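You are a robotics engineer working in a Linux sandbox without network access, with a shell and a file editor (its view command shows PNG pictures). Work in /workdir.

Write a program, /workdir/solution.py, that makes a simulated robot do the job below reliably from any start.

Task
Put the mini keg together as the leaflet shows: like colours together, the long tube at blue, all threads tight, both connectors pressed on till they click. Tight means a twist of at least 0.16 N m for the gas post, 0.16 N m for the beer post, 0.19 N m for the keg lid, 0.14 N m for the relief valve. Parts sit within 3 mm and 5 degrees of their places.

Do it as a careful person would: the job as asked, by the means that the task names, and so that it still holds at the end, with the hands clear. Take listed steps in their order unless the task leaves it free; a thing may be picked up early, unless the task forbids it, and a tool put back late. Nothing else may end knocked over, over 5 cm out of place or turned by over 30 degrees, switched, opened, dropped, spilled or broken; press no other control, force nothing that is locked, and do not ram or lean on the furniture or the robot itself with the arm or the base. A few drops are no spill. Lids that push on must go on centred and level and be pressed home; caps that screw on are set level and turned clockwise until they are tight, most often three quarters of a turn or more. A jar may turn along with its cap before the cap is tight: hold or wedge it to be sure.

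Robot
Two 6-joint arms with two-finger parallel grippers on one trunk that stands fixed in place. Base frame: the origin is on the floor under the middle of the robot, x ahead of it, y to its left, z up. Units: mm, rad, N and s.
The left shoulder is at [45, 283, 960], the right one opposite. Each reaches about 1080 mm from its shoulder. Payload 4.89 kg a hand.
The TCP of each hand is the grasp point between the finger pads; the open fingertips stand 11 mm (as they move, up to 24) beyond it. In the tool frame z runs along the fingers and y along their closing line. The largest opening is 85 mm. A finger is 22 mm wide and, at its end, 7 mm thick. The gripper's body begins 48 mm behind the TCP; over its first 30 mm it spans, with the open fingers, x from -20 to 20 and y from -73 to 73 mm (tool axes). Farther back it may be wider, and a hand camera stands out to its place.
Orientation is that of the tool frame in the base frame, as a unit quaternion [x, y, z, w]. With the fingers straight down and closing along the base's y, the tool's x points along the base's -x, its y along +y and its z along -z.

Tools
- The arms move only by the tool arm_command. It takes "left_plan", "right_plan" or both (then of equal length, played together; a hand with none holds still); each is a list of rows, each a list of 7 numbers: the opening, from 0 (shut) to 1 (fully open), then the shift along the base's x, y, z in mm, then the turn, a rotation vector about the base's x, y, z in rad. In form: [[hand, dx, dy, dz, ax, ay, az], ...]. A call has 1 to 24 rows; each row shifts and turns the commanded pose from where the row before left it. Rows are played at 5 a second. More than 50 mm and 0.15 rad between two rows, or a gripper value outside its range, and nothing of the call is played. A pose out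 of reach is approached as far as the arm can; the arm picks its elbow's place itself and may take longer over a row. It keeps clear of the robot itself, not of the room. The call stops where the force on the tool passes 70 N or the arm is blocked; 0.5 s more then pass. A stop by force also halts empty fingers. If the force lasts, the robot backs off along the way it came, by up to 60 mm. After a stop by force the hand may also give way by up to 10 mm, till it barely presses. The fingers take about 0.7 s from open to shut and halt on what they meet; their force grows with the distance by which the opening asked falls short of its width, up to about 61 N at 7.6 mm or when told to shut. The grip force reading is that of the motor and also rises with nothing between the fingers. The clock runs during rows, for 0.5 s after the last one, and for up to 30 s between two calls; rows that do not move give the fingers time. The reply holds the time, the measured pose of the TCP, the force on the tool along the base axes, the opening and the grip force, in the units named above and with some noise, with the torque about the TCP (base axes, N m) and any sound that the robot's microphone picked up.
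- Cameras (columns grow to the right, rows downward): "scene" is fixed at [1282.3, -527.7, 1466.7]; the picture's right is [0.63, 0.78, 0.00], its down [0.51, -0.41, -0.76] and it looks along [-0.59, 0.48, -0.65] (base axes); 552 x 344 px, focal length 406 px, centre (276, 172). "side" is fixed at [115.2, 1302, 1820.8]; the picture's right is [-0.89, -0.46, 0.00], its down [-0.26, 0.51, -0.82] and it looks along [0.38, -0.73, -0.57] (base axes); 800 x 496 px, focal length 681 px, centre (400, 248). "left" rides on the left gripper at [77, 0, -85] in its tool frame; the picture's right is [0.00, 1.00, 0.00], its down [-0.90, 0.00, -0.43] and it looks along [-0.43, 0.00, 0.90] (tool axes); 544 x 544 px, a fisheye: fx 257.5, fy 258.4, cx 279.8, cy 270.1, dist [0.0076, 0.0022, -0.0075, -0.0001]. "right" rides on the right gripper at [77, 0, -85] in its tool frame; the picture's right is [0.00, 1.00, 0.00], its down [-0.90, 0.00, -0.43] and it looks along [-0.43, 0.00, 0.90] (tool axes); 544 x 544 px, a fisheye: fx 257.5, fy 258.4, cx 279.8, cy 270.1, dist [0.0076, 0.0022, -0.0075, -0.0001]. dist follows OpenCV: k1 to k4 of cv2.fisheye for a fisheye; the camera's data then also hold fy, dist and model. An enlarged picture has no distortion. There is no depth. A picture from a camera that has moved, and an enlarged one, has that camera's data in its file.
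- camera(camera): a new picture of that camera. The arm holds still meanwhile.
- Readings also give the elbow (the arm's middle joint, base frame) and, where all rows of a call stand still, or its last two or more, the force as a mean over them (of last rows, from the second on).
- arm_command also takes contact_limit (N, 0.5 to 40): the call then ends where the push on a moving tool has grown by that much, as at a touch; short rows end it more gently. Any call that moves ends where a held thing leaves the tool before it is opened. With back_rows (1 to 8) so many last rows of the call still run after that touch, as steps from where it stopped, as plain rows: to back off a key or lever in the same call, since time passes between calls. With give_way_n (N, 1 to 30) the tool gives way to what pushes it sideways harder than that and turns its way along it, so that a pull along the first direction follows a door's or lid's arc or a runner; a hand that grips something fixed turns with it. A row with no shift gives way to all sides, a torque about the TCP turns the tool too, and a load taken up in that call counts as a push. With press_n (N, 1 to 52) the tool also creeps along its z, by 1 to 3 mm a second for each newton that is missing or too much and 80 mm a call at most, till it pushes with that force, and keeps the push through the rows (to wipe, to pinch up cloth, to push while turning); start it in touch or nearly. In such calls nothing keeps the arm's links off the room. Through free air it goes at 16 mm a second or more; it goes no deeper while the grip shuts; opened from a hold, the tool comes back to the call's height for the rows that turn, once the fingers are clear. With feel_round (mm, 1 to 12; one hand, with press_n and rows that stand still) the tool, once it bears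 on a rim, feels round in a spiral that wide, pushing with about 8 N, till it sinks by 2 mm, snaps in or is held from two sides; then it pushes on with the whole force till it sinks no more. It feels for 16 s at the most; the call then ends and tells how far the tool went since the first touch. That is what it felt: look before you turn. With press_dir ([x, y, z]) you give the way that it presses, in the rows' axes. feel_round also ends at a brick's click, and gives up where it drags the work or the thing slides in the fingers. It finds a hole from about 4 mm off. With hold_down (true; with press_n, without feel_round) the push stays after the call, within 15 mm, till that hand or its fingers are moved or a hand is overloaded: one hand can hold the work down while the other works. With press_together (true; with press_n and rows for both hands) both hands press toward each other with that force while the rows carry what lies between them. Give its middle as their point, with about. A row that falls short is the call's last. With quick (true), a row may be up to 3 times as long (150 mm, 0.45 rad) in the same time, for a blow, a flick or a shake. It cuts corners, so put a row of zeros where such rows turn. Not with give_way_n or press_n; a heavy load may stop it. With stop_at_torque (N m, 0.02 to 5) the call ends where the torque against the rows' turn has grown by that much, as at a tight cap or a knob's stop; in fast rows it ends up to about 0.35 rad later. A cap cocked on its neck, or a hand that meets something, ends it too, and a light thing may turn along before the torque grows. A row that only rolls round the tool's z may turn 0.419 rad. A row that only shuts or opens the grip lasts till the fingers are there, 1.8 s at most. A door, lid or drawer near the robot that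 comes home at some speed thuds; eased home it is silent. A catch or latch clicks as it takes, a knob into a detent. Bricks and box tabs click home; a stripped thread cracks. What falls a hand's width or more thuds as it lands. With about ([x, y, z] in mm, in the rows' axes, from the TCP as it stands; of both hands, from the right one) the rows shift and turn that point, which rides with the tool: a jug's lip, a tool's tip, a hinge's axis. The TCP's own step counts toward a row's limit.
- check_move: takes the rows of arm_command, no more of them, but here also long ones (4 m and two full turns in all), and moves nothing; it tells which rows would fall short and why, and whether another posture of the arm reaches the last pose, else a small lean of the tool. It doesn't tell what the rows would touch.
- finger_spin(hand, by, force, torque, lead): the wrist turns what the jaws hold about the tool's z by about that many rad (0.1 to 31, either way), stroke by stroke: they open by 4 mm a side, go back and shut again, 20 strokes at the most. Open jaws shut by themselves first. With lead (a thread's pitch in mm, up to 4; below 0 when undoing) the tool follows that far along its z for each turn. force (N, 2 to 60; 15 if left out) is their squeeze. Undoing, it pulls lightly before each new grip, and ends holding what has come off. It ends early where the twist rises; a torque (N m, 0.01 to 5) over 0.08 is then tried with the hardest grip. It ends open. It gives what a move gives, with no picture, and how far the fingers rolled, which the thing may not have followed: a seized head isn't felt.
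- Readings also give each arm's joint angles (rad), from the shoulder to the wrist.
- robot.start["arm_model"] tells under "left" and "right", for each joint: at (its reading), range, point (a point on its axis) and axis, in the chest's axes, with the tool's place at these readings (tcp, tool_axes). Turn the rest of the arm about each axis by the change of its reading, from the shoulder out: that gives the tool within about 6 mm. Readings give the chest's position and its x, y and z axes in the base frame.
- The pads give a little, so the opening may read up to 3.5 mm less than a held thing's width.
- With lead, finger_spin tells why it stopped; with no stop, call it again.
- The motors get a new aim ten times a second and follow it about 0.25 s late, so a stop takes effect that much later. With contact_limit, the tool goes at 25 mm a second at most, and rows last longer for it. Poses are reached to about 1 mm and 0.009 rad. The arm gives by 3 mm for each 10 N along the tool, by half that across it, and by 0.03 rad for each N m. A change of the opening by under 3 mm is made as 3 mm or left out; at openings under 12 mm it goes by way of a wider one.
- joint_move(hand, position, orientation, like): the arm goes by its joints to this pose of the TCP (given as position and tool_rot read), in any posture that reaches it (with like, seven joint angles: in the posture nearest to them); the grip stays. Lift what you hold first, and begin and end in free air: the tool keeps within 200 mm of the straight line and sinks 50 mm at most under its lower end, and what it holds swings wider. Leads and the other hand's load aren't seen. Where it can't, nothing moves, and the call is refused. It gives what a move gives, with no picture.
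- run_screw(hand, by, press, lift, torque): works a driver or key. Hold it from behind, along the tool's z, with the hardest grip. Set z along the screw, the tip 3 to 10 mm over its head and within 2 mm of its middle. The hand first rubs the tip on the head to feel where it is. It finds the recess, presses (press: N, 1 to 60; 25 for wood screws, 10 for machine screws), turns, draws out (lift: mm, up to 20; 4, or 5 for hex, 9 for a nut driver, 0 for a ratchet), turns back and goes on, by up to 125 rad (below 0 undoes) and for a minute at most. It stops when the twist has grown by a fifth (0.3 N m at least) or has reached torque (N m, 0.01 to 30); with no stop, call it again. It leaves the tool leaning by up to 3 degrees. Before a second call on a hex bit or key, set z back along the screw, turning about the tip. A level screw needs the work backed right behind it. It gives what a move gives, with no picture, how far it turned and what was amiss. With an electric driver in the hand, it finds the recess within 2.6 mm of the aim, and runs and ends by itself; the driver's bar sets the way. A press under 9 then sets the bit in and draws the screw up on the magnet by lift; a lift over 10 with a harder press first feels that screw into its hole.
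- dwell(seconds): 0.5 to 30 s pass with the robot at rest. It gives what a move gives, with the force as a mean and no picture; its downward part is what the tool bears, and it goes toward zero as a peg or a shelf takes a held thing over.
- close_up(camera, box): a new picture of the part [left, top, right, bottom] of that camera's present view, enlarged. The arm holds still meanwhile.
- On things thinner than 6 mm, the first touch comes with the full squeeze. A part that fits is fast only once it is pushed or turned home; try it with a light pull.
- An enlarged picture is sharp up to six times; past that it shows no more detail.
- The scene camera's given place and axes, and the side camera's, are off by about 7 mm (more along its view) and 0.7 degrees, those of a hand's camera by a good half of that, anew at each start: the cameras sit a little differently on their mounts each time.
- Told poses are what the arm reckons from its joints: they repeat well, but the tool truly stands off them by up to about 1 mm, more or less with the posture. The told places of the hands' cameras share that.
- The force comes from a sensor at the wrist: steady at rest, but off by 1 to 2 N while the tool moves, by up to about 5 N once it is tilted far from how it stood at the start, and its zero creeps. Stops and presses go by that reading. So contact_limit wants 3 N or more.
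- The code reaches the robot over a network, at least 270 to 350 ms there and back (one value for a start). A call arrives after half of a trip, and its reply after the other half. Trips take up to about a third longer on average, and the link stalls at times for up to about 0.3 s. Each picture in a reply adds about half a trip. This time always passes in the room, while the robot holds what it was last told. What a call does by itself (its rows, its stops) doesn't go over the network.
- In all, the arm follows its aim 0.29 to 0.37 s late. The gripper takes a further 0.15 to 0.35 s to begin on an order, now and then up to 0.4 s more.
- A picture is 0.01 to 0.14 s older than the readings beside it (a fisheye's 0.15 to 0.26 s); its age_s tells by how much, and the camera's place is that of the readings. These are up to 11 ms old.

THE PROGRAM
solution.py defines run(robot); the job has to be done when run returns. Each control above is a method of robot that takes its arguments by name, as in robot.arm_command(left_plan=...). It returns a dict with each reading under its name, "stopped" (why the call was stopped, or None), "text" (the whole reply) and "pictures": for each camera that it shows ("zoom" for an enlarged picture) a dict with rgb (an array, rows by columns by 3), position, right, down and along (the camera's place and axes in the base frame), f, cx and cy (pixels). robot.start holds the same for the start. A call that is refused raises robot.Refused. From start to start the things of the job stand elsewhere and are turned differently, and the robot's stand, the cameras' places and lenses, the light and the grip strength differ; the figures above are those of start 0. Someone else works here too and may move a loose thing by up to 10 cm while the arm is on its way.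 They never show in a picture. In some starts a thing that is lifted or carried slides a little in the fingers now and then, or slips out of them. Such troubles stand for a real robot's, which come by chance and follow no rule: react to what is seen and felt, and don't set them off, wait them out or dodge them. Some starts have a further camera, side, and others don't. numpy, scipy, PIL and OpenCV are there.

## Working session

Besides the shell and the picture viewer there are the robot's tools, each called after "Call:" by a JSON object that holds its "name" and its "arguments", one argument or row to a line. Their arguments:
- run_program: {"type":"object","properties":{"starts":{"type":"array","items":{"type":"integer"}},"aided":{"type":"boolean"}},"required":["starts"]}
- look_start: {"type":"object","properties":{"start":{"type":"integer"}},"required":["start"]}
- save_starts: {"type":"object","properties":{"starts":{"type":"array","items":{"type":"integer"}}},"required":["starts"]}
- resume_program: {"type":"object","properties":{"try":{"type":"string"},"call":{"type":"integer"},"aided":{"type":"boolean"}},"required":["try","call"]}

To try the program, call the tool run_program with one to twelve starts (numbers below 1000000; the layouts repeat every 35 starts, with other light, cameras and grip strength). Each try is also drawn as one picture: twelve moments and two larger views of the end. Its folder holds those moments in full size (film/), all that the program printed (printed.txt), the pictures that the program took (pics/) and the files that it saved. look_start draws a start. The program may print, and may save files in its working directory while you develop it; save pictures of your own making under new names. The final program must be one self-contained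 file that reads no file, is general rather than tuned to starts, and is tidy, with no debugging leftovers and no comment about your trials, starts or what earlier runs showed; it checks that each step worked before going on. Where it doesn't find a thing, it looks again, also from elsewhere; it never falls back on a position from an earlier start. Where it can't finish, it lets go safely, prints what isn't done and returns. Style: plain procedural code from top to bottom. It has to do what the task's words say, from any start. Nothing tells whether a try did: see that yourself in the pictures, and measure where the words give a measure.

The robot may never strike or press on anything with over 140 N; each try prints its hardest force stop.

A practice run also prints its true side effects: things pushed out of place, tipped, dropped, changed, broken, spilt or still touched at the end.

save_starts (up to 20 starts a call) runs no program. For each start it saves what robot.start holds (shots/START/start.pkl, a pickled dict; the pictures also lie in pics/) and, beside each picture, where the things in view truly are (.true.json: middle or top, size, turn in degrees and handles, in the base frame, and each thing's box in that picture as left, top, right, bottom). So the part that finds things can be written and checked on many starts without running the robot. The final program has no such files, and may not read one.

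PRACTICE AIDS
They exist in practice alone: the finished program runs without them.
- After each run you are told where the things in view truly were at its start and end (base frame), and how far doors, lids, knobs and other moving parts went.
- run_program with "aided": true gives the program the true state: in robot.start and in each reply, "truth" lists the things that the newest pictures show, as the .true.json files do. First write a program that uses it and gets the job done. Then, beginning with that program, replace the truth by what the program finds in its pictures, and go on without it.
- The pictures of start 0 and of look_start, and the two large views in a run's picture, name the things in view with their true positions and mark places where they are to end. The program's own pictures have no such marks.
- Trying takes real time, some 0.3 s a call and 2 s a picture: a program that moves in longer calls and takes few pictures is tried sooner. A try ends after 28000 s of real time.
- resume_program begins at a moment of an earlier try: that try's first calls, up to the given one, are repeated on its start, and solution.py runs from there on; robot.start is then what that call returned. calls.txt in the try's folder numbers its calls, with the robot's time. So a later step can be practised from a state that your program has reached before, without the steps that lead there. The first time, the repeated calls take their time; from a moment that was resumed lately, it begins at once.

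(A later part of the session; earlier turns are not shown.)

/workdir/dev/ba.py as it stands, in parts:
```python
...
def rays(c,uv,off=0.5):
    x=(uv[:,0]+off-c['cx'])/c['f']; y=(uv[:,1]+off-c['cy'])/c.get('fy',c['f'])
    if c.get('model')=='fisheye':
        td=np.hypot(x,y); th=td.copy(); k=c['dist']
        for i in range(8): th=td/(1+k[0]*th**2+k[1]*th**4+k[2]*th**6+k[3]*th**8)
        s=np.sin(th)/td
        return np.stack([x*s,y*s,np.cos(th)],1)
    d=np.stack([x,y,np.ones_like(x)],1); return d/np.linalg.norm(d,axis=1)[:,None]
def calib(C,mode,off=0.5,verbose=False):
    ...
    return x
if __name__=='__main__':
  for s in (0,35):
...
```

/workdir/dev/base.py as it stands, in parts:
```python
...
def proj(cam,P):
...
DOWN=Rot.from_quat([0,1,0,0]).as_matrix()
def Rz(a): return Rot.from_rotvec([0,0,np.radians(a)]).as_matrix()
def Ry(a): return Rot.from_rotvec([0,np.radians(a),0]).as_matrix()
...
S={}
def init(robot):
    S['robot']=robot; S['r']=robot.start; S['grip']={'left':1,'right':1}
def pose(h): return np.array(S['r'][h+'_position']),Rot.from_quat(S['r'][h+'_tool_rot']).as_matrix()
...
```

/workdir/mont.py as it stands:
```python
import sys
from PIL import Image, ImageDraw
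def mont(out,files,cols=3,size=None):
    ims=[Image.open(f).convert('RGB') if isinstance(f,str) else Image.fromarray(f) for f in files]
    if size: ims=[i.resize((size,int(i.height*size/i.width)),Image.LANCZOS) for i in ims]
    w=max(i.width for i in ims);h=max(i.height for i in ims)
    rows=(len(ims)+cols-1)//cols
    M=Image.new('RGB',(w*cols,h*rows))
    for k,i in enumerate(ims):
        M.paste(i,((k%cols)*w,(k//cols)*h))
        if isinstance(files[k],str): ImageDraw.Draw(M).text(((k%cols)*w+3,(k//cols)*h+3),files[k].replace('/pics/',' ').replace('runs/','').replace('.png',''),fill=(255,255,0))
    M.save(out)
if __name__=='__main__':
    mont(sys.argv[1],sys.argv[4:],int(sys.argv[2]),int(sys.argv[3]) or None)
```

```bash
cd /workdir
cat > dev/kin.py <<'E'

UPPER_ARM, FOREARM, WRIST, HAND = 425.0, 392.0, 100.0, 242.0
SHOULDER = {"left": np.array([60.0, 420.0, 960.0]), "right": np.array([60.0, -420.0, 960.0])}
SIDEWAYS = {"left": -134.0, "right": 134.0}
def unit(v):
    return v / np.maximum(np.linalg.norm(v, axis=-1, keepdims=True), 1e-9)
def dot(a,b): return np.sum(a*b,-1)
def posture(hand,p,R):
    z=R[...,2]; w=p-z*HAND-SHOULDER[hand]
    pan=np.arctan2(w[...,1],w[...,0])-np.arcsin(np.clip(SIDEWAYS[hand]/np.hypot(w[...,0],w[...,1]),-1,1))
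    u=np.stack([np.cos(pan),np.sin(pan),0*pan],-1); n=np.cross([0,0,1.],u)
    a=unit(np.cross(z,n))
    pitch=np.arctan2(a[...,2],dot(a,u)); side=np.arcsin(np.clip(dot(z,n),-1,1))
    roll=np.arctan2(dot(a,R[...,1]),-dot(a,R[...,0]))
    reach=np.hypot(dot(w-WRIST*a,u),(w-WRIST*a)[...,2])
    return np.stack([pan,-pitch,side,roll],-1),reach
def orient(q):
    return Rot.from_euler('ZYX',q[...,:3]).as_matrix()@DOWN@Rot.from_rotvec(q[...,3:]*[0,0,1]).as_matrix()
def feasible(hand,p,R):
    q,d=posture(hand,p,R)
    return (d<808)&(d>260)&(abs(q[...,3])<2.85)&(abs(q[...,2])<1.15)&(abs(q[...,1])<1.6)
def goj(h,p,R=None,g=None,**kw):
    p0,R0=pose(h); p=np.array(p,float)
    if R is None: R=R0
    if g is not None: S['grip'][h]=g
    q0,q1=posture(h,p0,R0)[0],posture(h,p,R)[0]
    n=int(max(1,np.ceil(np.linalg.norm(p-p0)/45)))
    while True:
        Rs=orient(np.linspace(q0,q1,n+1)); w=Rot.from_matrix(Rs[1:]@Rs[:-1].transpose(0,2,1)).as_rotvec()
        if np.linalg.norm(w,axis=1).max()<.145: break
        n+=1
    rows=[[S['grip'][h],*((p-p0)/n),*x] for x in w]
    for i in range(0,n,24):
        S['r']=S['robot'].arm_command(**{h+'_plan':[[float(x) for x in r] for r in rows[i:i+24]]},**kw)
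        if S['r']['stopped']: print('STOP',S['r']['stopped']); break
    return S['r']
CAM=np.array([77,0,-85.]); AL=np.array([-.43,0,.9028])
E
cat dev/base.py dev/kin.py > solution.py; cat >> solution.py <<'E'
def run(robot):
    init(robot)
    np.set_printoptions(precision=2,suppress=True,linewidth=200)
    D=[]
    def shot(h,tag,box=None):
        r=robot.close_up(camera=h,box=box) if box else robot.camera(camera=h)
        c=dict(r['pictures']['zoom' if box else h]); c['tag']=tag;c['hand']=h
        c['read']={k:v for k,v in S['r'].items() if k not in('pictures','text')}; c['taken']=r['taken']
        D.append(c); return c
    for h,s in (('left',1),('right',-1)):
        for p,R in (([880,300,1000],DOWN),([700,300,960],Ry(20)@DOWN),([780,400,1100],Rz(s*90)@DOWN),([780,180,960],Rz(-s*90)@DOWN),([620,300,960],Rz(s*150)@DOWN),([760,330,960],Rz(-s*90)@Ry(40)@DOWN),([760,250,1060],Rz(s*90)@Ry(40)@DOWN)):
            p=np.array(p)*[1,s,1]
            goj(h,p,R); a=pose(h)[0]; S['r']=robot.dwell(seconds=0.6)
            print(h,a-p,pose(h)[0]-p,np.degrees(Rot.from_matrix(pose(h)[1]@R.T).as_rotvec()),posture(h,*pose(h)),S['r'][h+'_joint angles'])
            shot(h,'cal'); shot(h,'calz',[110,80,450,420])
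        goj(h,[760,s*290,930],Rz(s*60)@DOWN)
        for g in (1,0.2):
            S['r']=robot.arm_command(**{h+'_plan':[[g,0,0,0,0,0,0]]*3})
            shot(h,'fingz',[160,230,400,470])
        if h=='left':
          for d in ([0,0,0],[0,0,0],[0,0,0],[.3,0,0],[.3,0,0],[.3,0,0],[-.3,.3,0],[-.3,.3,0],[-.3,.3,0]):
            S['r']=robot.arm_command(**{h+'_plan':[[g,*d,0,0,0]]})
            print(d,pose(h)[0],shot(h,'small',[230,200,330,300])['position'])
        goj(h,[600,s*300,1050],DOWN,1)
    if abs(robot.start['truth'][0]['centre'][1]-29)<1:
        goj('left',[600,150,1100],DOWN,0.3)
        goj('right',[600,-200,1100],Rz(-90)@Ry(-60)@DOWN,1)
        shot('right','hand',[150,80,410,340])
        goj('left',[600,150,1100],Rz(90)@DOWN,0.3)
        shot('right','hand',[150,80,410,340])
        goj('left',[600,150,1100],Rz(-90)@DOWN,0.85)
        shot('right','hand',[150,80,410,340])
    pickle.dump(D,open('data.pkl','wb'))
E
```

```text
(no output)
```

Call:
{"name": "run_program", "arguments": {
  "starts": [0,1,2,5],
  "aided": true
}}

```text
start 0: the program crashed; ended at 5 s after 4 calls; force stops 0; side effects: none; picture: runs/007_start0/film.png
truly, at the start (base frame, mm): mini keg middle [779.0, 29.0, 817.0], turned 40.0 degrees; short dip tube middle [917.0, 303.0, 770.0], turned 114.0 degrees; poppet middle [632.0, 366.0, 745.0], turned -21.0 degrees; long dip tube middle [867.0, -308.0, 819.0], turned -91.0 degrees; poppet middle [821.0, -223.0, 754.0], turned 96.0 degrees; gas post middle [945.0, 352.0, 753.0], turned -22.0 degrees; gas connector middle [667.0, 299.0, 759.0], turned -128.0 degrees; beer post middle [650.0, -161.0, 753.0], turned 114.0 degrees; beer connector middle [666.0, -358.0, 756.0], turned -118.0 degrees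; keg lid middle [779.0, 240.0, 764.0], turned -52.0 degrees; relief valve middle [957.0, -271.0, 753.0], turned -53.0 degrees; gas fitting board middle [793.0, 295.0, 753.0], turned -86.0 degrees; beer fitting board middle [778.0, -266.0, 762.0], turned -91.0 degrees
truly, at the end (base frame, mm): mini keg middle [779.0, 29.0, 817.0], turned 40.0 degrees; short dip tube middle [917.0, 303.0, 770.0], turned 114.0 degrees; poppet middle [632.0, 366.0, 745.0], turned -21.0 degrees; long dip tube middle [867.0, -308.0, 819.0], turned -91.0 degrees; poppet middle [821.0, -223.0, 754.0], turned 96.0 degrees; gas post middle [945.0, 352.0, 753.0], turned -22.0 degrees; gas connector middle [667.0, 299.0, 759.0], turned -128.0 degrees; beer post middle [650.0, -161.0, 753.0], turned 114.0 degrees; beer connector middle [666.0, -358.0, 756.0], turned -118.0 degrees; keg lid middle [779.0, 240.0, 764.0], turned -52.0 degrees; relief valve middle [957.0, -271.0, 753.0], turned -53.0 degrees; gas fitting board middle [793.0, 295.0, 753.0], turned -86.0 degrees; mini keg leaflet middle [1109.0, 36.0, 873.0], turned -85.0 degrees; beer fitting board middle [778.0, -266.0, 762.0], turned -91.0 degrees
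left [-0.6 -0.6  0.8] [-0.3 -0.3  0.1] [ 0.   -0.11  0.  ] (array([ 0.02, -0.  , -0.  ,  0.02]), np.float64(770.5071136494065)) [-0.017, 0.871, 0.0, 0.677, 1.55, 1.571, -0.016]
Traceback (most recent call last):
  File "solution.py", line 88, in run
    shot(h,'cal'); shot(h,'calz',[110,80,450,420])
                   ~~~~^^^^^^^^^^^^^^^^^^^^^^^^^^^
  File "solution.py", line 81, in shot
    c['read']={k:v for k,v in S['r'].items() if k not in('pictures','text')}; c['taken']=r['taken']
                                                                                         ~^^^^^^^^^
KeyError: 'taken'

start 1: the program crashed; ended at 5 s after 4 calls; force stops 0; side effects: none; picture: runs/007_start1/film.png
truly, at the start (base frame, mm): mini keg middle [776.0, 6.0, 817.0], turned 78.0 degrees; short dip tube middle [920.0, 316.0, 761.0], turned 98.0 degrees; poppet middle [699.0, 418.0, 755.0], turned -10.0 degrees; long dip tube middle [909.0, -322.0, 819.0], turned -88.0 degrees; poppet middle [833.0, -230.0, 754.0], turned 67.0 degrees; gas post middle [842.0, 305.0, 763.0], turned -142.0 degrees; gas connector middle [659.0, 239.0, 758.0], turned -113.0 degrees; beer post middle [757.0, -167.0, 753.0], turned 67.0 degrees; beer connector middle [797.0, -346.0, 760.0], turned 65.0 degrees; keg lid middle [716.0, 370.0, 764.0], turned 89.0 degrees; relief valve middle [773.0, -281.0, 762.0], turned 43.0 degrees; gas fitting board middle [773.0, 334.0, 753.0], turned -88.0 degrees; beer fitting board middle [818.0, -285.0, 762.0], turned -88.0 degrees
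truly, at the end (base frame, mm): mini keg middle [776.0, 6.0, 817.0], turned 78.0 degrees; short dip tube middle [920.0, 316.0, 761.0], turned 98.0 degrees; poppet middle [699.0, 418.0, 755.0], turned -10.0 degrees; long dip tube middle [909.0, -322.0, 819.0], turned -88.0 degrees; poppet middle [833.0, -230.0, 754.0], turned 67.0 degrees; gas post middle [842.0, 305.0, 763.0], turned -142.0 degrees; gas connector middle [659.0, 239.0, 758.0], turned -113.0 degrees; beer post middle [757.0, -167.0, 753.0], turned 67.0 degrees; beer connector middle [797.0, -346.0, 760.0], turned 65.0 degrees; keg lid middle [716.0, 370.0, 764.0], turned 89.0 degrees; relief valve middle [773.0, -281.0, 762.0], turned 43.0 degrees; gas fitting board middle [773.0, 334.0, 753.0], turned -88.0 degrees; mini keg leaflet middle [1080.0, 129.0, 873.0], turned -82.0 degrees; beer fitting board middle [818.0, -285.0, 762.0], turned -88.0 degrees
left [-0.8  0.   0.4] [-0.9  0.2  0.1] [0. 0. 0.] (array([ 0.02, -0.  ,  0.  ,  0.02]), np.float64(770.4036881347979)) [-0.017, 0.871, 0.0, 0.681, 1.55, 1.571, -0.017]
Traceback (most recent call last):
  File "solution.py", line 88, in run
    shot(h,'cal'); shot(h,'calz',[110,80,450,420])
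                   ~~~~^^^^^^^^^^^^^^^^^^^^^^^^^^^
  File "solution.py", line 81, in shot
    c['read']={k:v for k,v in S['r'].items() if k not in('pictures','text')}; c['taken']=r['taken']
                                                                                         ~^^^^^^^^^
KeyError: 'taken'

start 2: the program crashed; ended at 5 s after 4 calls; force stops 0; side effects: none; picture: runs/007_start2/film.png
truly, at the start (base frame, mm): mini keg middle [792.0, 50.0, 817.0], turned -171.0 degrees; short dip tube middle [801.0, 215.0, 745.0], turned 127.0 degrees; poppet middle [658.0, 330.0, 754.0], turned -8.0 degrees; long dip tube middle [878.0, -322.0, 819.0], turned -88.0 degrees; poppet middle [902.0, -349.0, 754.0], turned -78.0 degrees; gas post middle [845.0, 447.0, 753.0], turned 92.0 degrees; gas connector middle [705.0, 280.0, 760.0], turned 20.0 degrees; beer post middle [810.0, -281.0, 762.0], turned -30.0 degrees; beer connector middle [667.0, -204.0, 756.0], turned 55.0 degrees; keg lid middle [899.0, 288.0, 764.0], turned -133.0 degrees; relief valve middle [644.0, -330.0, 753.0], turned 113.0 degrees; beer fitting board middle [786.0, -285.0, 762.0], turned -88.0 degrees; gas fitting board middle [771.0, 331.0, 753.0], turned -92.0 degrees
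truly, at the end (base frame, mm): mini keg middle [792.0, 50.0, 817.0], turned -171.0 degrees; short dip tube middle [801.0, 215.0, 745.0], turned 127.0 degrees; poppet middle [658.0, 330.0, 754.0], turned -8.0 degrees; long dip tube middle [878.0, -322.0, 819.0], turned -88.0 degrees; poppet middle [902.0, -349.0, 754.0], turned -78.0 degrees; gas post middle [845.0, 447.0, 753.0], turned 92.0 degrees; gas connector middle [705.0, 280.0, 760.0], turned 20.0 degrees; beer post middle [810.0, -281.0, 762.0], turned -30.0 degrees; beer connector middle [667.0, -204.0, 756.0], turned 55.0 degrees; keg lid middle [899.0, 288.0, 764.0], turned -133.0 degrees; relief valve middle [644.0, -330.0, 753.0], turned 113.0 degrees; gas fitting board middle [771.0, 331.0, 753.0], turned -92.0 degrees; beer fitting board middle [786.0, -285.0, 762.0], turned -88.0 degrees
left [-0.5 -0.7  0.6] [-0.5 -0.7 -0.5] [0. 0. 0.] (array([ 0.02, -0.  ,  0.  ,  0.02]), np.float64(770.6807870999014)) [-0.016, 0.873, 0.0, 0.677, 1.55, 1.571, -0.016]
Traceback (most recent call last):
  File "solution.py", line 88, in run
    shot(h,'cal'); shot(h,'calz',[110,80,450,420])
                   ~~~~^^^^^^^^^^^^^^^^^^^^^^^^^^^
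  File "solution.py", line 81, in shot
    c['read']={k:v for k,v in S['r'].items() if k not in('pictures','text')}; c['taken']=r['taken']
                                                                                         ~^^^^^^^^^
KeyError: 'taken'

start 5: the program crashed; ended at 5 s after 4 calls; force stops 0; side effects: none; picture: runs/007_start5/film.png
truly, at the start (base frame, mm): mini keg middle [805.0, 85.0, 817.0], turned -136.0 degrees; short dip tube middle [894.0, 369.0, 770.0], turned 43.0 degrees; poppet middle [864.0, 414.0, 754.0], turned -158.0 degrees; long dip tube middle [862.0, -318.0, 819.0], turned -90.0 degrees; poppet middle [805.0, -179.0, 755.0], turned 85.0 degrees; gas post middle [727.0, 267.0, 762.0], turned -148.0 degrees; gas connector middle [772.0, 440.0, 751.0], turned 109.0 degrees; beer post middle [745.0, -169.0, 753.0], turned 127.0 degrees; beer connector middle [739.0, -316.0, 760.0], turned -122.0 degrees; keg lid middle [644.0, 313.0, 762.0], turned -81.0 degrees; relief valve middle [677.0, -242.0, 762.0], turned 105.0 degrees; beer fitting board middle [772.0, -279.0, 762.0], turned -90.0 degrees; gas fitting board middle [781.0, 330.0, 753.0], turned -86.0 degrees; sponge middle [660.0, -690.0, 836.0], turned 0.0 degrees
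truly, at the end (base frame, mm): mini keg middle [805.0, 85.0, 817.0], turned -136.0 degrees; short dip tube middle [894.0, 369.0, 770.0], turned 43.0 degrees; poppet middle [864.0, 414.0, 754.0], turned -158.0 degrees; long dip tube middle [862.0, -318.0, 819.0], turned -90.0 degrees; poppet middle [805.0, -179.0, 755.0], turned 85.0 degrees; gas post middle [727.0, 267.0, 762.0], turned -148.0 degrees; gas connector middle [772.0, 440.0, 751.0], turned 109.0 degrees; beer post middle [745.0, -169.0, 753.0], turned 127.0 degrees; beer connector middle [739.0, -316.0, 760.0], turned -122.0 degrees; keg lid middle [644.0, 313.0, 762.0], turned -81.0 degrees; relief valve middle [677.0, -242.0, 762.0], turned 105.0 degrees; gas fitting board middle [781.0, 330.0, 753.0], turned -86.0 degrees; beer fitting board middle [772.0, -279.0, 762.0], turned -90.0 degrees; mini keg leaflet middle [1097.0, 56.0, 873.0], turned -82.0 degrees; sponge middle [660.0, -690.0, 836.0], turned 0.0 degrees
left [-0.4 -0.3 -0.6] [-0.4  0.4 -0.3] [0. 0. 0.] (array([ 0.02, -0.  ,  0.  ,  0.02]), np.float64(770.6966854099504)) [-0.017, 0.873, 0.0, 0.675, 1.548, 1.571, -0.017]
Traceback (most recent call last):
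  File "solution.py", line 88, in run
    shot(h,'cal'); shot(h,'calz',[110,80,450,420])
                   ~~~~^^^^^^^^^^^^^^^^^^^^^^^^^^^
  File "solution.py", line 81, in shot
    c['read']={k:v for k,v in S['r'].items() if k not in('pictures','text')}; c['taken']=r['taken']
                                                                                         ~^^^^^^^^^
KeyError: 'taken'
```

```bash
cd /workdir; sed -i "s/c\['taken'\]=r\['taken'\]/c['taken']=r.get('taken')/" solution.py; sed -i "s/^def run(robot):/import sys\ndef run(robot):\n    sys.stdout=open('log.txt','w',buffering=1)/" solution.py; python3 -c "import ast;ast.parse(open('solution.py').read())"
```

```text
(no output)
```

Call:
{"name": "run_program", "arguments": {
  "starts": [0,1,5],
  "aided": true
}}

```text
start 0: the program ran to its end; ended at 159 s after 97 calls; force stops 0; side effects: none; picture: runs/008_start0/film.png
truly, at the start (base frame, mm): mini keg middle [779.0, 29.0, 817.0], turned 40.0 degrees; short dip tube middle [917.0, 303.0, 770.0], turned 114.0 degrees; poppet middle [632.0, 366.0, 745.0], turned -21.0 degrees; long dip tube middle [867.0, -308.0, 819.0], turned -91.0 degrees; poppet middle [821.0, -223.0, 754.0], turned 96.0 degrees; gas post middle [945.0, 352.0, 753.0], turned -22.0 degrees; gas connector middle [667.0, 299.0, 759.0], turned -128.0 degrees; beer post middle [650.0, -161.0, 753.0], turned 114.0 degrees; beer connector middle [666.0, -358.0, 756.0], turned -118.0 degrees; keg lid middle [779.0, 240.0, 764.0], turned -52.0 degrees; relief valve middle [957.0, -271.0, 753.0], turned -53.0 degrees; gas fitting board middle [793.0, 295.0, 753.0], turned -86.0 degrees; beer fitting board middle [778.0, -266.0, 762.0], turned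 -91.0 degrees
truly, at the end (base frame, mm): mini keg middle [779.0, 29.0, 817.0], turned 40.0 degrees; short dip tube middle [917.0, 303.0, 770.0], turned 114.0 degrees; poppet middle [632.0, 366.0, 745.0], turned -21.0 degrees; long dip tube middle [867.0, -308.0, 819.0], turned -91.0 degrees; poppet middle [821.0, -223.0, 754.0], turned 96.0 degrees; gas post middle [945.0, 352.0, 753.0], turned -22.0 degrees; gas connector middle [667.0, 299.0, 759.0], turned -128.0 degrees; beer post middle [650.0, -161.0, 753.0], turned 114.0 degrees; beer connector middle [666.0, -358.0, 756.0], turned -118.0 degrees; keg lid middle [779.0, 240.0, 764.0], turned -52.0 degrees; relief valve middle [957.0, -271.0, 753.0], turned -53.0 degrees; beer fitting board middle [778.0, -266.0, 762.0], turned -91.0 degrees; gas fitting board middle [793.0, 295.0, 753.0], turned -86.0 degrees

start 1: the program ran to its end; ended at 140 s after 90 calls; force stops 0; side effects: none; picture: runs/008_start1/film.png
truly, at the start (base frame, mm): mini keg middle [776.0, 6.0, 817.0], turned 78.0 degrees; short dip tube middle [920.0, 316.0, 761.0], turned 98.0 degrees; poppet middle [699.0, 418.0, 755.0], turned -10.0 degrees; long dip tube middle [909.0, -322.0, 819.0], turned -88.0 degrees; poppet middle [833.0, -230.0, 754.0], turned 67.0 degrees; gas post middle [842.0, 305.0, 763.0], turned -142.0 degrees; gas connector middle [659.0, 239.0, 758.0], turned -113.0 degrees; beer post middle [757.0, -167.0, 753.0], turned 67.0 degrees; beer connector middle [797.0, -346.0, 760.0], turned 65.0 degrees; keg lid middle [716.0, 370.0, 764.0], turned 89.0 degrees; relief valve middle [773.0, -281.0, 762.0], turned 43.0 degrees; gas fitting board middle [773.0, 334.0, 753.0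], turned -88.0 degrees; beer fitting board middle [818.0, -285.0, 762.0], turned -88.0 degrees
truly, at the end (base frame, mm): mini keg middle [776.0, 6.0, 817.0], turned 78.0 degrees; short dip tube middle [920.0, 316.0, 761.0], turned 98.0 degrees; poppet middle [699.0, 418.0, 755.0], turned -10.0 degrees; long dip tube middle [909.0, -322.0, 819.0], turned -88.0 degrees; poppet middle [833.0, -230.0, 754.0], turned 67.0 degrees; gas post middle [842.0, 305.0, 763.0], turned -142.0 degrees; gas connector middle [659.0, 239.0, 758.0], turned -113.0 degrees; beer post middle [757.0, -167.0, 753.0], turned 67.0 degrees; beer connector middle [797.0, -346.0, 760.0], turned 65.0 degrees; keg lid middle [716.0, 370.0, 764.0], turned 89.0 degrees; relief valve middle [773.0, -281.0, 762.0], turned 43.0 degrees; gas fitting board middle [773.0, 334.0, 753.0], turned -88.0 degrees; beer fitting board middle [818.0, -285.0, 762.0], turned -88.0 degrees; sponge middle [660.0, -690.0, 836.0], turned 0.0 degrees

start 5: the program ran to its end; ended at 138 s after 90 calls; force stops 0; side effects: none; picture: runs/008_start5/film.png
truly, at the start (base frame, mm): mini keg middle [805.0, 85.0, 817.0], turned -136.0 degrees; short dip tube middle [894.0, 369.0, 770.0], turned 43.0 degrees; poppet middle [864.0, 414.0, 754.0], turned -158.0 degrees; long dip tube middle [862.0, -318.0, 819.0], turned -90.0 degrees; poppet middle [805.0, -179.0, 755.0], turned 85.0 degrees; gas post middle [727.0, 267.0, 762.0], turned -148.0 degrees; gas connector middle [772.0, 440.0, 751.0], turned 109.0 degrees; beer post middle [745.0, -169.0, 753.0], turned 127.0 degrees; beer connector middle [739.0, -316.0, 760.0], turned -122.0 degrees; keg lid middle [644.0, 313.0,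 762.0], turned -81.0 degrees; relief valve middle [677.0, -242.0, 762.0], turned 105.0 degrees; beer fitting board middle [772.0, -279.0, 762.0], turned -90.0 degrees; gas fitting board middle [781.0, 330.0, 753.0], turned -86.0 degrees; sponge middle [660.0, -690.0, 836.0], turned 0.0 degrees
truly, at the end (base frame, mm): mini keg middle [805.0, 85.0, 817.0], turned -136.0 degrees; short dip tube middle [894.0, 369.0, 770.0], turned 43.0 degrees; poppet middle [864.0, 414.0, 754.0], turned -158.0 degrees; long dip tube middle [862.0, -318.0, 819.0], turned -90.0 degrees; poppet middle [805.0, -179.0, 755.0], turned 85.0 degrees; gas post middle [727.0, 267.0, 762.0], turned -148.0 degrees; gas connector middle [772.0, 440.0, 751.0], turned 109.0 degrees; beer post middle [745.0, -169.0, 753.0], turned 127.0 degrees; beer connector middle [739.0, -316.0, 760.0], turned -122.0 degrees; keg lid middle [644.0, 313.0, 762.0], turned -81.0 degrees; relief valve middle [677.0, -242.0, 762.0], turned 105.0 degrees; beer fitting board middle [772.0, -279.0, 762.0], turned -90.0 degrees; gas fitting board middle [781.0, 330.0, 753.0], turned -86.0 degrees; sponge middle [660.0, -690.0, 836.0], turned 0.0 degrees
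```

```bash
cd /workdir; cut -c1-170 runs/008_start0/log.txt | head -17; python3 - <<'E'
import sys; sys.path.insert(0,'dev')
from ba import *
from mont import mont
for s in (0,1,5):
    D=pickle.load(open(f'runs/008_start{s}/data.pkl','rb'))
    if s==0: print(D[0]['taken']); mont('pics/m.png',[c['rgb'] for c in D if c['tag']=='hand']+[c['rgb'] for c in D if c['tag']=='fingz'][:3],3)
    for h in('left','right'):
        for tag in('cal','calz'):
            C=[c for c in D if c['tag']==tag and c['hand']==h]
            print(s,h,tag)
            calib(C,0,.5,tag=='calz');calib(C,1,.5,tag=='calz')
E
```

```text
left [-0.5 -0.2  0.1] [-0.5 -0.1  0. ] [ 0.   -0.11  0.  ] (array([ 0.02, -0.  , -0.  ,  0.02]), np.float64(770.2565198555754)) [-0.017, 0.873, 0.0, 0.677, 1.55, 1.571, -
left [ 0.3 -0.2  0.4] [ 0.6 -0.3  0.5] [0.02 0.04 0.11] (array([0.02, 0.35, 0.01, 0.02]), np.float64(679.706395518118)) [-0.019, 0.613, 0.0, 1.178, 1.442, 1.578, -0.017]
left [ 0.1  1.2 -0.7] [ 0.   1.  -0.7] [-0.24  0.08 -0.16] (array([ 0.16,  0.  , -0.  , -1.41]), np.float64(717.7810757077813)) [-0.162, 0.534, 0.0, 0.997, 1.529, 1.566, 
left [0.  0.7 1.1] [0.  0.7 1. ] [-0.08  0.08  0.08] (array([-0.14,  0.  , -0.  ,  1.43]), np.float64(691.1876567855716)) [0.143, 0.674, 0.0, 1.126, 1.798, 1.569, -1.426]
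left [ 0.5 -0.3  1.3] [ 0.3 -0.2  1.3] [ 0.    0.   -0.13] (array([ 0.02, -0.  ,  0.  , -2.59]), np.float64(517.8714752292924)) [-0.024, 0.246, 0.0, 1.77, 2.016, 1.571, 2
left [ 1.3 -0.5  0.2] [ 1.2 -0.3  0.5] [-0.23 -0.08 -0.03] (array([-0.15,  0.13,  0.68,  1.37]), np.float64(661.7559877114464)) [0.155, 0.667, 0.0, 1.253, 1.794, 2.253, -
left [-0.4  0.4 -0.7] [-0.6  0.3 -0.6] [-0.1  -0.05  0.1 ] (array([ 0.17,  0.14, -0.69, -1.35]), np.float64(658.7247659094716)) [-0.173, 0.496, 0.0, 1.267, 1.621, 0.883, 
[0, 0, 0] [759.5 290.  929.9] [ 720.   223.2 1014.6]
[0, 0, 0] [759.5 290.1 929.9] [ 720.   223.2 1014.6]
[0, 0, 0] [759.5 290.1 929.9] [ 720.   223.2 1014.6]
[0.3, 0, 0] [760.1 290.6 929.9] [ 720.6  224.2 1014.6]
[0.3, 0, 0] [760.1 290.6 929.8] [ 720.6  224.2 1014.6]
[0.3, 0, 0] [760.7 289.8 929.9] [ 721.6  223.4 1014.7]
[-0.3, 0.3, 0] [760.  290.7 929.9] [ 720.7  224.  1014.6]
[-0.3, 0.3, 0] [760.  290.6 929.9] [ 720.7  224.  1014.6]
[-0.3, 0.3, 0] [759.3 291.3 929.8] [ 719.9  224.6 1014.8]
right [-0.2  0.4 -0.4] [-0.4  0.2 -0.5] [0.   0.11 0.  ] (array([-0.02,  0.  , -0.  , -0.02]), np.float64(771.2303223406464)) [-0.017, 0.874, 0.0, 0.675, 1.548, 1.571, -0

0 left cal
 mode 0 off 0.5 n 456 [-1.01  0.48  9.45  0.04  0.29 -0.1 ] mad 0.508 z [738.95 740.26 741.37]
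 mode 1 off 0.5 n 460 [-1.26  0.45 10.25  0.05  0.28 -0.13] mad 0.489 z [739.05 740.2  741.48]
0 left calz
 mode 0 off 0.5 n 554 [-0.52 -0.05 10.21 -0.02  0.22 -0.11] mad 0.422 z [738.43 739.22 740.49]
  free [-0.31 -0.23  9.4  -0.03  0.22 -0.13] 0.364 [0.21 0.11 0.19 0.02 0.04 0.02]
 mode 1 off 0.5 n 551 [-0.73 -0.15 10.76 -0.02  0.21 -0.15] mad 0.398 z [738.81 739.6  740.38]
  free [-0.63 -0.2  10.24 -0.02  0.21 -0.15] 0.371 [0.11 0.09 0.14 0.02 0.03 0.03]
0 right cal
 mode 0 off 0.5 n 464 [ 0.6  -0.17 -0.44 -0.16  0.28 -0.02] mad 0.469 z [737.38 738.03 739.43]
 mode 1 off 0.5 n 459 [ 0.37 -0.54  0.53 -0.2   0.27 -0.06] mad 0.484 z [737.56 738.64 740.09]
0 right calz
 mode 0 off 0.5 n 608 [ 1.07 -0.59  0.37 -0.22  0.2  -0.  ] mad 0.48 z [736.94 737.63 738.28]
  free [ 1.11 -0.58  0.15 -0.24  0.2   0.01] 0.431 [0.37 0.18 0.33 0.03 0.03 0.02]
 mode 1 off 0.5 n 614 [ 0.72 -1.1   1.08 -0.28  0.21 -0.05] mad 0.446 z [737.4  738.16 738.76]
  free [ 0.67 -0.85  0.74 -0.26  0.24 -0.04] 0.423 [0.32 0.13 0.33 0.02 0.02 0.02]
1 left cal
 mode 0 off 0.5 n 343 [-2.83  1.42  1.77  0.21 -0.12 -0.37] mad 0.462 z [738.68 739.63 740.64]
 mode 1 off 0.5 n 338 [-3.12  1.44  2.05  0.21 -0.1  -0.34] mad 0.43 z [738.59 739.36 740.13]
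1 left calz
 mode 0 off 0.5 n 519 [-2.31  0.92  2.    0.16 -0.2  -0.38] mad 0.46 z [739.76 740.37 741.05]
  free [-2.64  1.07  1.79  0.18 -0.13 -0.37] 0.415 [0.1  0.19 0.17 0.02 0.02 0.02]
 mode 1 off 0.5 n 522 [-2.51  0.94  2.28  0.16 -0.17 -0.35] mad 0.458 z [739.44 740.21 740.79]
  free [-2.87  1.    2.23  0.17 -0.11 -0.35] 0.409 [0.14 0.2  0.25 0.03 0.02 0.02]
1 right cal
 mode 0 off 0.5 n 452 [ 0.08 -0.59 -4.49 -0.18  0.22 -0.06] mad 0.48 z [737.62 738.53 740.38]
 mode 1 off 0.5 n 453 [-0.22 -0.71 -4.42 -0.2   0.25 -0.06] mad 0.5 z [739.5  740.23 741.93]
1 right calz
 mode 0 off 0.5 n 484 [ 0.19 -0.63 -4.   -0.16  0.23 -0.04] mad 0.405 z [737.81 738.52 739.59]
  free [ 0.57 -0.44 -4.79 -0.15  0.22 -0.02] 0.383 [0.45 0.16 0.32 0.02 0.05 0.03]
 mode 1 off 0.5 n 489 [-0.08 -0.75 -4.   -0.18  0.26 -0.03] mad 0.431 z [739.7  740.39 741.61]
  free [ 0.45 -0.62 -4.68 -0.17  0.21 -0.01] 0.411 [0.4  0.17 0.37 0.03 0.03 0.03]
5 left cal
 mode 0 off 0.5 n 249 [-1.33  0.07  1.89 -0.29 -0.07 -0.09] mad 0.523 z [739.27 739.68 741.95]
 mode 1 off 0.5 n 253 [-1.63  0.02  2.32 -0.28 -0.05 -0.13] mad 0.504 z [738.57 739.09 741.4 ]
5 left calz
 mode 0 off 0.5 n 332 [-0.22 -0.41  2.83 -0.33 -0.24 -0.13] mad 0.405 z [739.9  740.57 741.62]
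  free [ 0.18 -0.63  2.68 -0.35 -0.3  -0.15] 0.348 [0.09 0.09 0.26 0.01 0.02 0.04]
 mode 1 off 0.5 n 335 [-0.59 -0.4   3.13 -0.31 -0.2  -0.16] mad 0.437 z [739.42 740.07 741.05]
  free [-0.06 -0.62  2.86 -0.34 -0.28 -0.18] 0.363 [0.13 0.11 0.33 0.02 0.02 0.05]
5 right cal
 mode 0 off 0.5 n 426 [-7.77  6.2  -3.48 -0.37  0.05  0.02] mad 0.54 z [737.31 738.88 740.48]
 mode 1 off 0.5 n 429 [-4.72  6.11 -1.15 -0.4   0.05  0.05] mad 0.533 z [737.1  738.85 740.33]
5 right calz
 mode 0 off 0.5 n 422 [-6.53  6.81 -3.28 -0.23 -0.1   0.06] mad 0.526 z [737.99 738.97 740.08]
  free [-6.67  6.74 -4.66 -0.27 -0.    0.1 ] 0.418 [0.51 0.17 0.53 0.03 0.02 0.03]
 mode 1 off 0.5 n 426 [-3.34  6.88 -0.97 -0.23 -0.12  0.07] mad 0.501 z [738.61 739.79 740.87]
  free [-3.6   6.82 -2.6  -0.27 -0.    0.12] 0.422 [0.38 0.21 0.4  0.03 0.02 0.03]
```

View /workdir/pics/m.png

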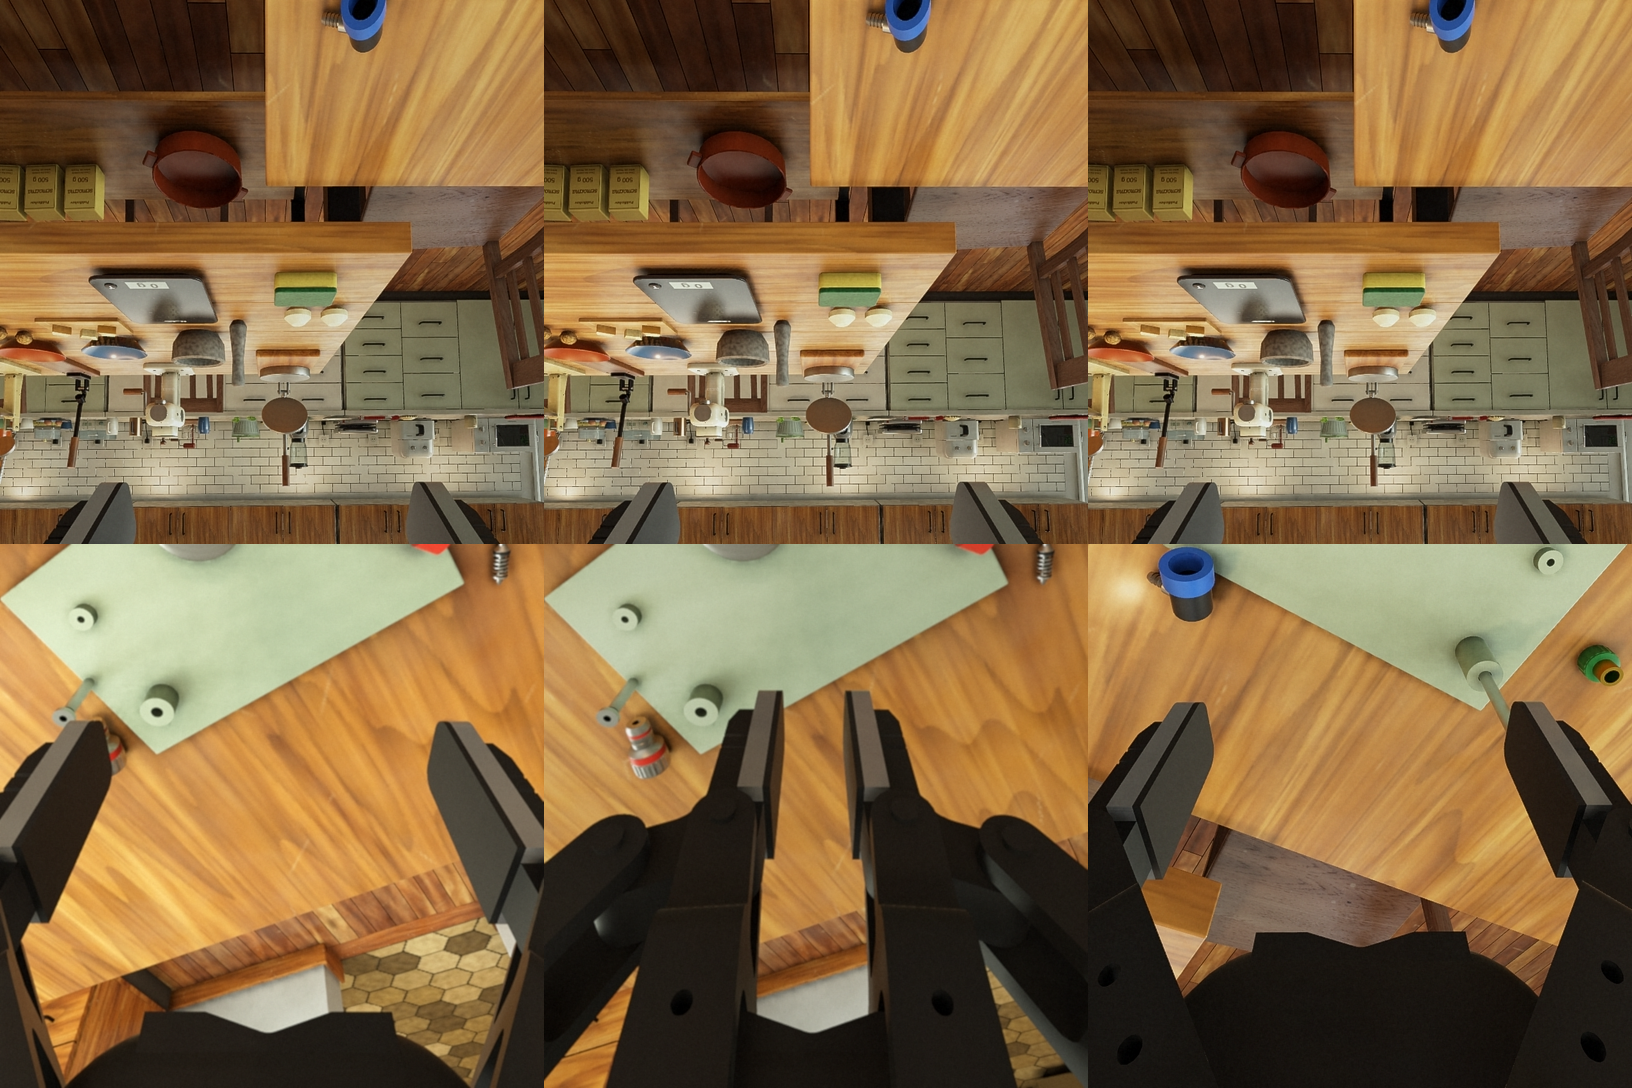

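```bash
cd /workdir
python3 - <<'E'
import sys; sys.path.insert(0,'dev')
from ba import *
from base import proj
for s in (0,1,5):
    D=pickle.load(open(f'runs/008_start{s}/data.pkl','rb'))
    C=[c for c in D if c['tag']=='small']
    g0=cv2.cvtColor(C[0]['rgb'],cv2.COLOR_RGB2GRAY)
    pts=cv2.goodFeaturesToTrack(cv2.GaussianBlur(g0,(0,0),2),12,.05,15,blockSize=9)
    out=[]
    for c in C:
        g=cv2.cvtColor(c['rgb'],cv2.COLOR_RGB2GRAY)
        q,st,_=cv2.calcOpticalFlowPyrLK(g0,g,pts,None,winSize=(41,41))
        d=rays(c,q[:,0])@np.array([c['right'],c['down'],c['along']])
        R=Rot.from_quat(c['read']['left_tool_rot']).as_matrix()
        Rc=np.array([c['right'],c['down'],c['along']]).T@M.T
        row=[]
        for o,dd in((c['position'],d),(np.array(c['read']['left_position'])+Rc@[77,0,-85],d),(np.array(c['read']['left_position'])+R@[77,0,-85],rays(c,q[:,0])@(R@M).T)):
            row.append((o+dd*((755-o[2])/dd[:,2:]))[:,:2])
        out.append(row)
    out=np.array(out); e=np.median(out-out[0],axis=2)
    print(s,len(pts)); print(np.c_[e.reshape(len(C),-1),[c['position']-C[0]['position'] for c in C],[np.array(c['read']['left_position'])-C[0]['read']['left_position'] for c in C]][2:])
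    if s==0:
        for c in C: print(c['read']['left_joint angles'],c['along'],c['f'],c['cx'],c['cy'])
E
```

```text
0 12
[[-0.05 -0.02 -0.05  0.07 -0.05  0.08  0.    0.    0.    0.    0.1   0.  ]
 [-0.45 -0.02 -0.44 -0.44 -0.4  -0.49  0.6   1.    0.    0.6   0.6   0.  ]
 [-0.13  0.29 -0.13 -0.2  -0.1  -0.26  0.6   1.    0.    0.6   0.6  -0.1 ]
 [ 0.05  0.13 -0.35 -0.32 -0.32 -0.34  1.6   0.2   0.1   1.2  -0.2   0.  ]
 [-0.05 -0.11 -0.22 -0.22 -0.21 -0.21  0.7   0.8   0.    0.5   0.7   0.  ]
 [ 0.03 -0.06 -0.15 -0.27 -0.13 -0.26  0.7   0.8   0.    0.5   0.6   0.  ]
 [-0.09 -0.06 -0.24 -0.23 -0.22 -0.25 -0.1   1.4   0.2  -0.2   1.3  -0.1 ]]
[-0.005, 0.581, 0.0, 1.365, 1.948, 1.571, 1.042] [ 0.22  0.37 -0.9 ] 1349.5 270.8 382.4
[-0.005, 0.581, 0.0, 1.365, 1.948, 1.571, 1.042] [ 0.22  0.37 -0.9 ] 1349.5 270.8 382.4
[-0.005, 0.581, 0.0, 1.365, 1.948, 1.571, 1.042] [ 0.22  0.37 -0.9 ] 1349.5 270.8 382.4
[-0.007, 0.583, 0.0, 1.363, 1.948, 1.569, 1.04] [ 0.22  0.37 -0.9 ] 1349.5 270.8 382.4
[-0.007, 0.583, 0.0, 1.363, 1.948, 1.569, 1.04] [ 0.22  0.37 -0.9 ] 1349.5 270.8 382.4
[-0.005, 0.585, 0.0, 1.36, 1.946, 1.571, 1.042] [ 0.22  0.37 -0.9 ] 1349.5 270.8 382.4
[-0.007, 0.583, 0.0, 1.363, 1.948, 1.569, 1.04] [ 0.22  0.37 -0.9 ] 1349.5 270.8 382.4
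[-0.007, 0.583, 0.0, 1.363, 1.948, 1.571, 1.04] [ 0.22  0.37 -0.9 ] 1349.5 270.8 382.4
[-0.007, 0.579, 0.0, 1.367, 1.948, 1.569, 1.04] [ 0.22  0.37 -0.9 ] 1349.5 270.8 382.4
1 12
[[-0.01 -0.01 -0.01 -0.01 -0.01 -0.01  0.    0.    0.    0.    0.    0.  ]
 [ 0.09 -0.02 -0.01 -0.02 -0.01 -0.02  0.1   0.    0.    0.    0.    0.  ]
 [ 0.1  -0.   -0.   -0.   -0.   -0.    0.1   0.    0.    0.    0.    0.  ]
 [ 0.47 -0.25  0.3   0.23  0.35  0.37  1.   -0.1   0.2   0.9   0.5  -0.2 ]
 [ 0.31 -0.31  0.28  0.22  0.33  0.37  0.9  -0.1   0.2   0.9   0.5  -0.1 ]
 [ 0.46 -0.27  0.29  0.22  0.34  0.36  1.   -0.1   0.2   0.9   0.5  -0.2 ]
 [-0.06  0.24 -0.09  0.62 -0.1   0.79 -0.1   1.    0.   -0.1   1.4  -0.2 ]]
5 11
[[-0.35 45.18 -0.35 45.2  -0.35 45.29  0.    0.    0.    0.    0.    0.  ]
 [ 0.08 52.95  0.08 52.98  0.08 53.08  0.    0.    0.    0.    0.    0.  ]
 [-0.29 29.02 -0.29 29.04 -0.29 29.18  0.    0.    0.    0.    0.    0.  ]
 [-0.45 43.01 -0.46 43.22 -0.6  42.54  0.7   0.4  -0.3   0.7   0.5  -0.2 ]
 [-0.53 52.85 -0.56 53.06 -0.58 53.25  0.7   0.4  -0.2   0.7   0.5  -0.1 ]
 [-7.29 58.56 -7.32 58.7  -7.37 58.84  0.7   0.4  -0.2   0.7   0.5  -0.2 ]
 [ 0.12 29.14  0.01 29.44  0.   29.6  -0.2   0.6  -0.8  -0.3   0.8  -0.7 ]]
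```

```bash
cd /workdir
cat > dev/ortho.py <<'E'
import sys; sys.path.insert(0,'dev')
from ba import *
from base import proj
X={'left':np.array([-.5,-.1,10,-.02,.22,-.12]),'right':np.array([1,-.6,.3,-.23,.2,0])}
def fix(c):
    c=dict(c); x=X[c['hand']]; R=Rot.from_quat(c['read'][c['hand']+'_tool_rot']).as_matrix()
    Q=Rot.from_rotvec(R@x[3:]/57.3).as_matrix()
    c['position']=c['position']+R@x[:3]
    for k in('right','down','along'): c[k]=Q@c[k]
    return c
def ortho(c,P,ax,L=26,W=17,s=16):
    v=P-c['position']; n=np.cross(v,ax); n/=np.linalg.norm(n)
    a,b=np.meshgrid(np.arange(-L*s,L*s)/s,np.arange(-W*s,W*s)/s)
    uv=(proj(c,P+a[...,None]*ax+b[...,None]*n)-.5).astype(np.float32)
    im=cv2.remap(c['rgb'],uv[...,0],uv[...,1],cv2.INTER_CUBIC)
    for i in range(-L,L):
        for j in range(-W,W):
            if i%5==0 or j%5==0: cv2.circle(im,((i+L)*s,(j+W)*s),2 if i%5==0 and j%5==0 else 1,(0,255,255),-1)
        if i%5==0: cv2.putText(im,str(i),((i+L)*s-8,14),0,.5,(255,255,0))
    return im
if __name__=='__main__':
    from mont import mont
    D=[fix(c) for c in pickle.load(open('runs/006_start0/data.pkl','rb')) if 'P' in c]
    def ax(az,t=90): az,t=np.radians([az,t]); return np.array([np.cos(az)*np.sin(t),np.sin(az)*np.sin(t),np.cos(t)])
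    mont('pics/m.png',[ortho(D[8],D[8]['P'],ax(-111),17,11,24),ortho(D[30],D[30]['P'],ax(24)),ortho(D[25],D[25]['P'],ax(-40,94)),ortho(D[17],D[17]['P'],ax(6),17,11,24)],2)
E
PYTHONPATH=. python3 dev/ortho.py
```

```text
Traceback (most recent call last):
  File "/workdir/dev/ortho.py", line 2, in <module>
    from ba import *
  File "/workdir/dev/ba.py", line 1, in <module>
    import pickle,numpy as np,cv2,sys,time
ModuleNotFoundError: No module named 'cv2'
```

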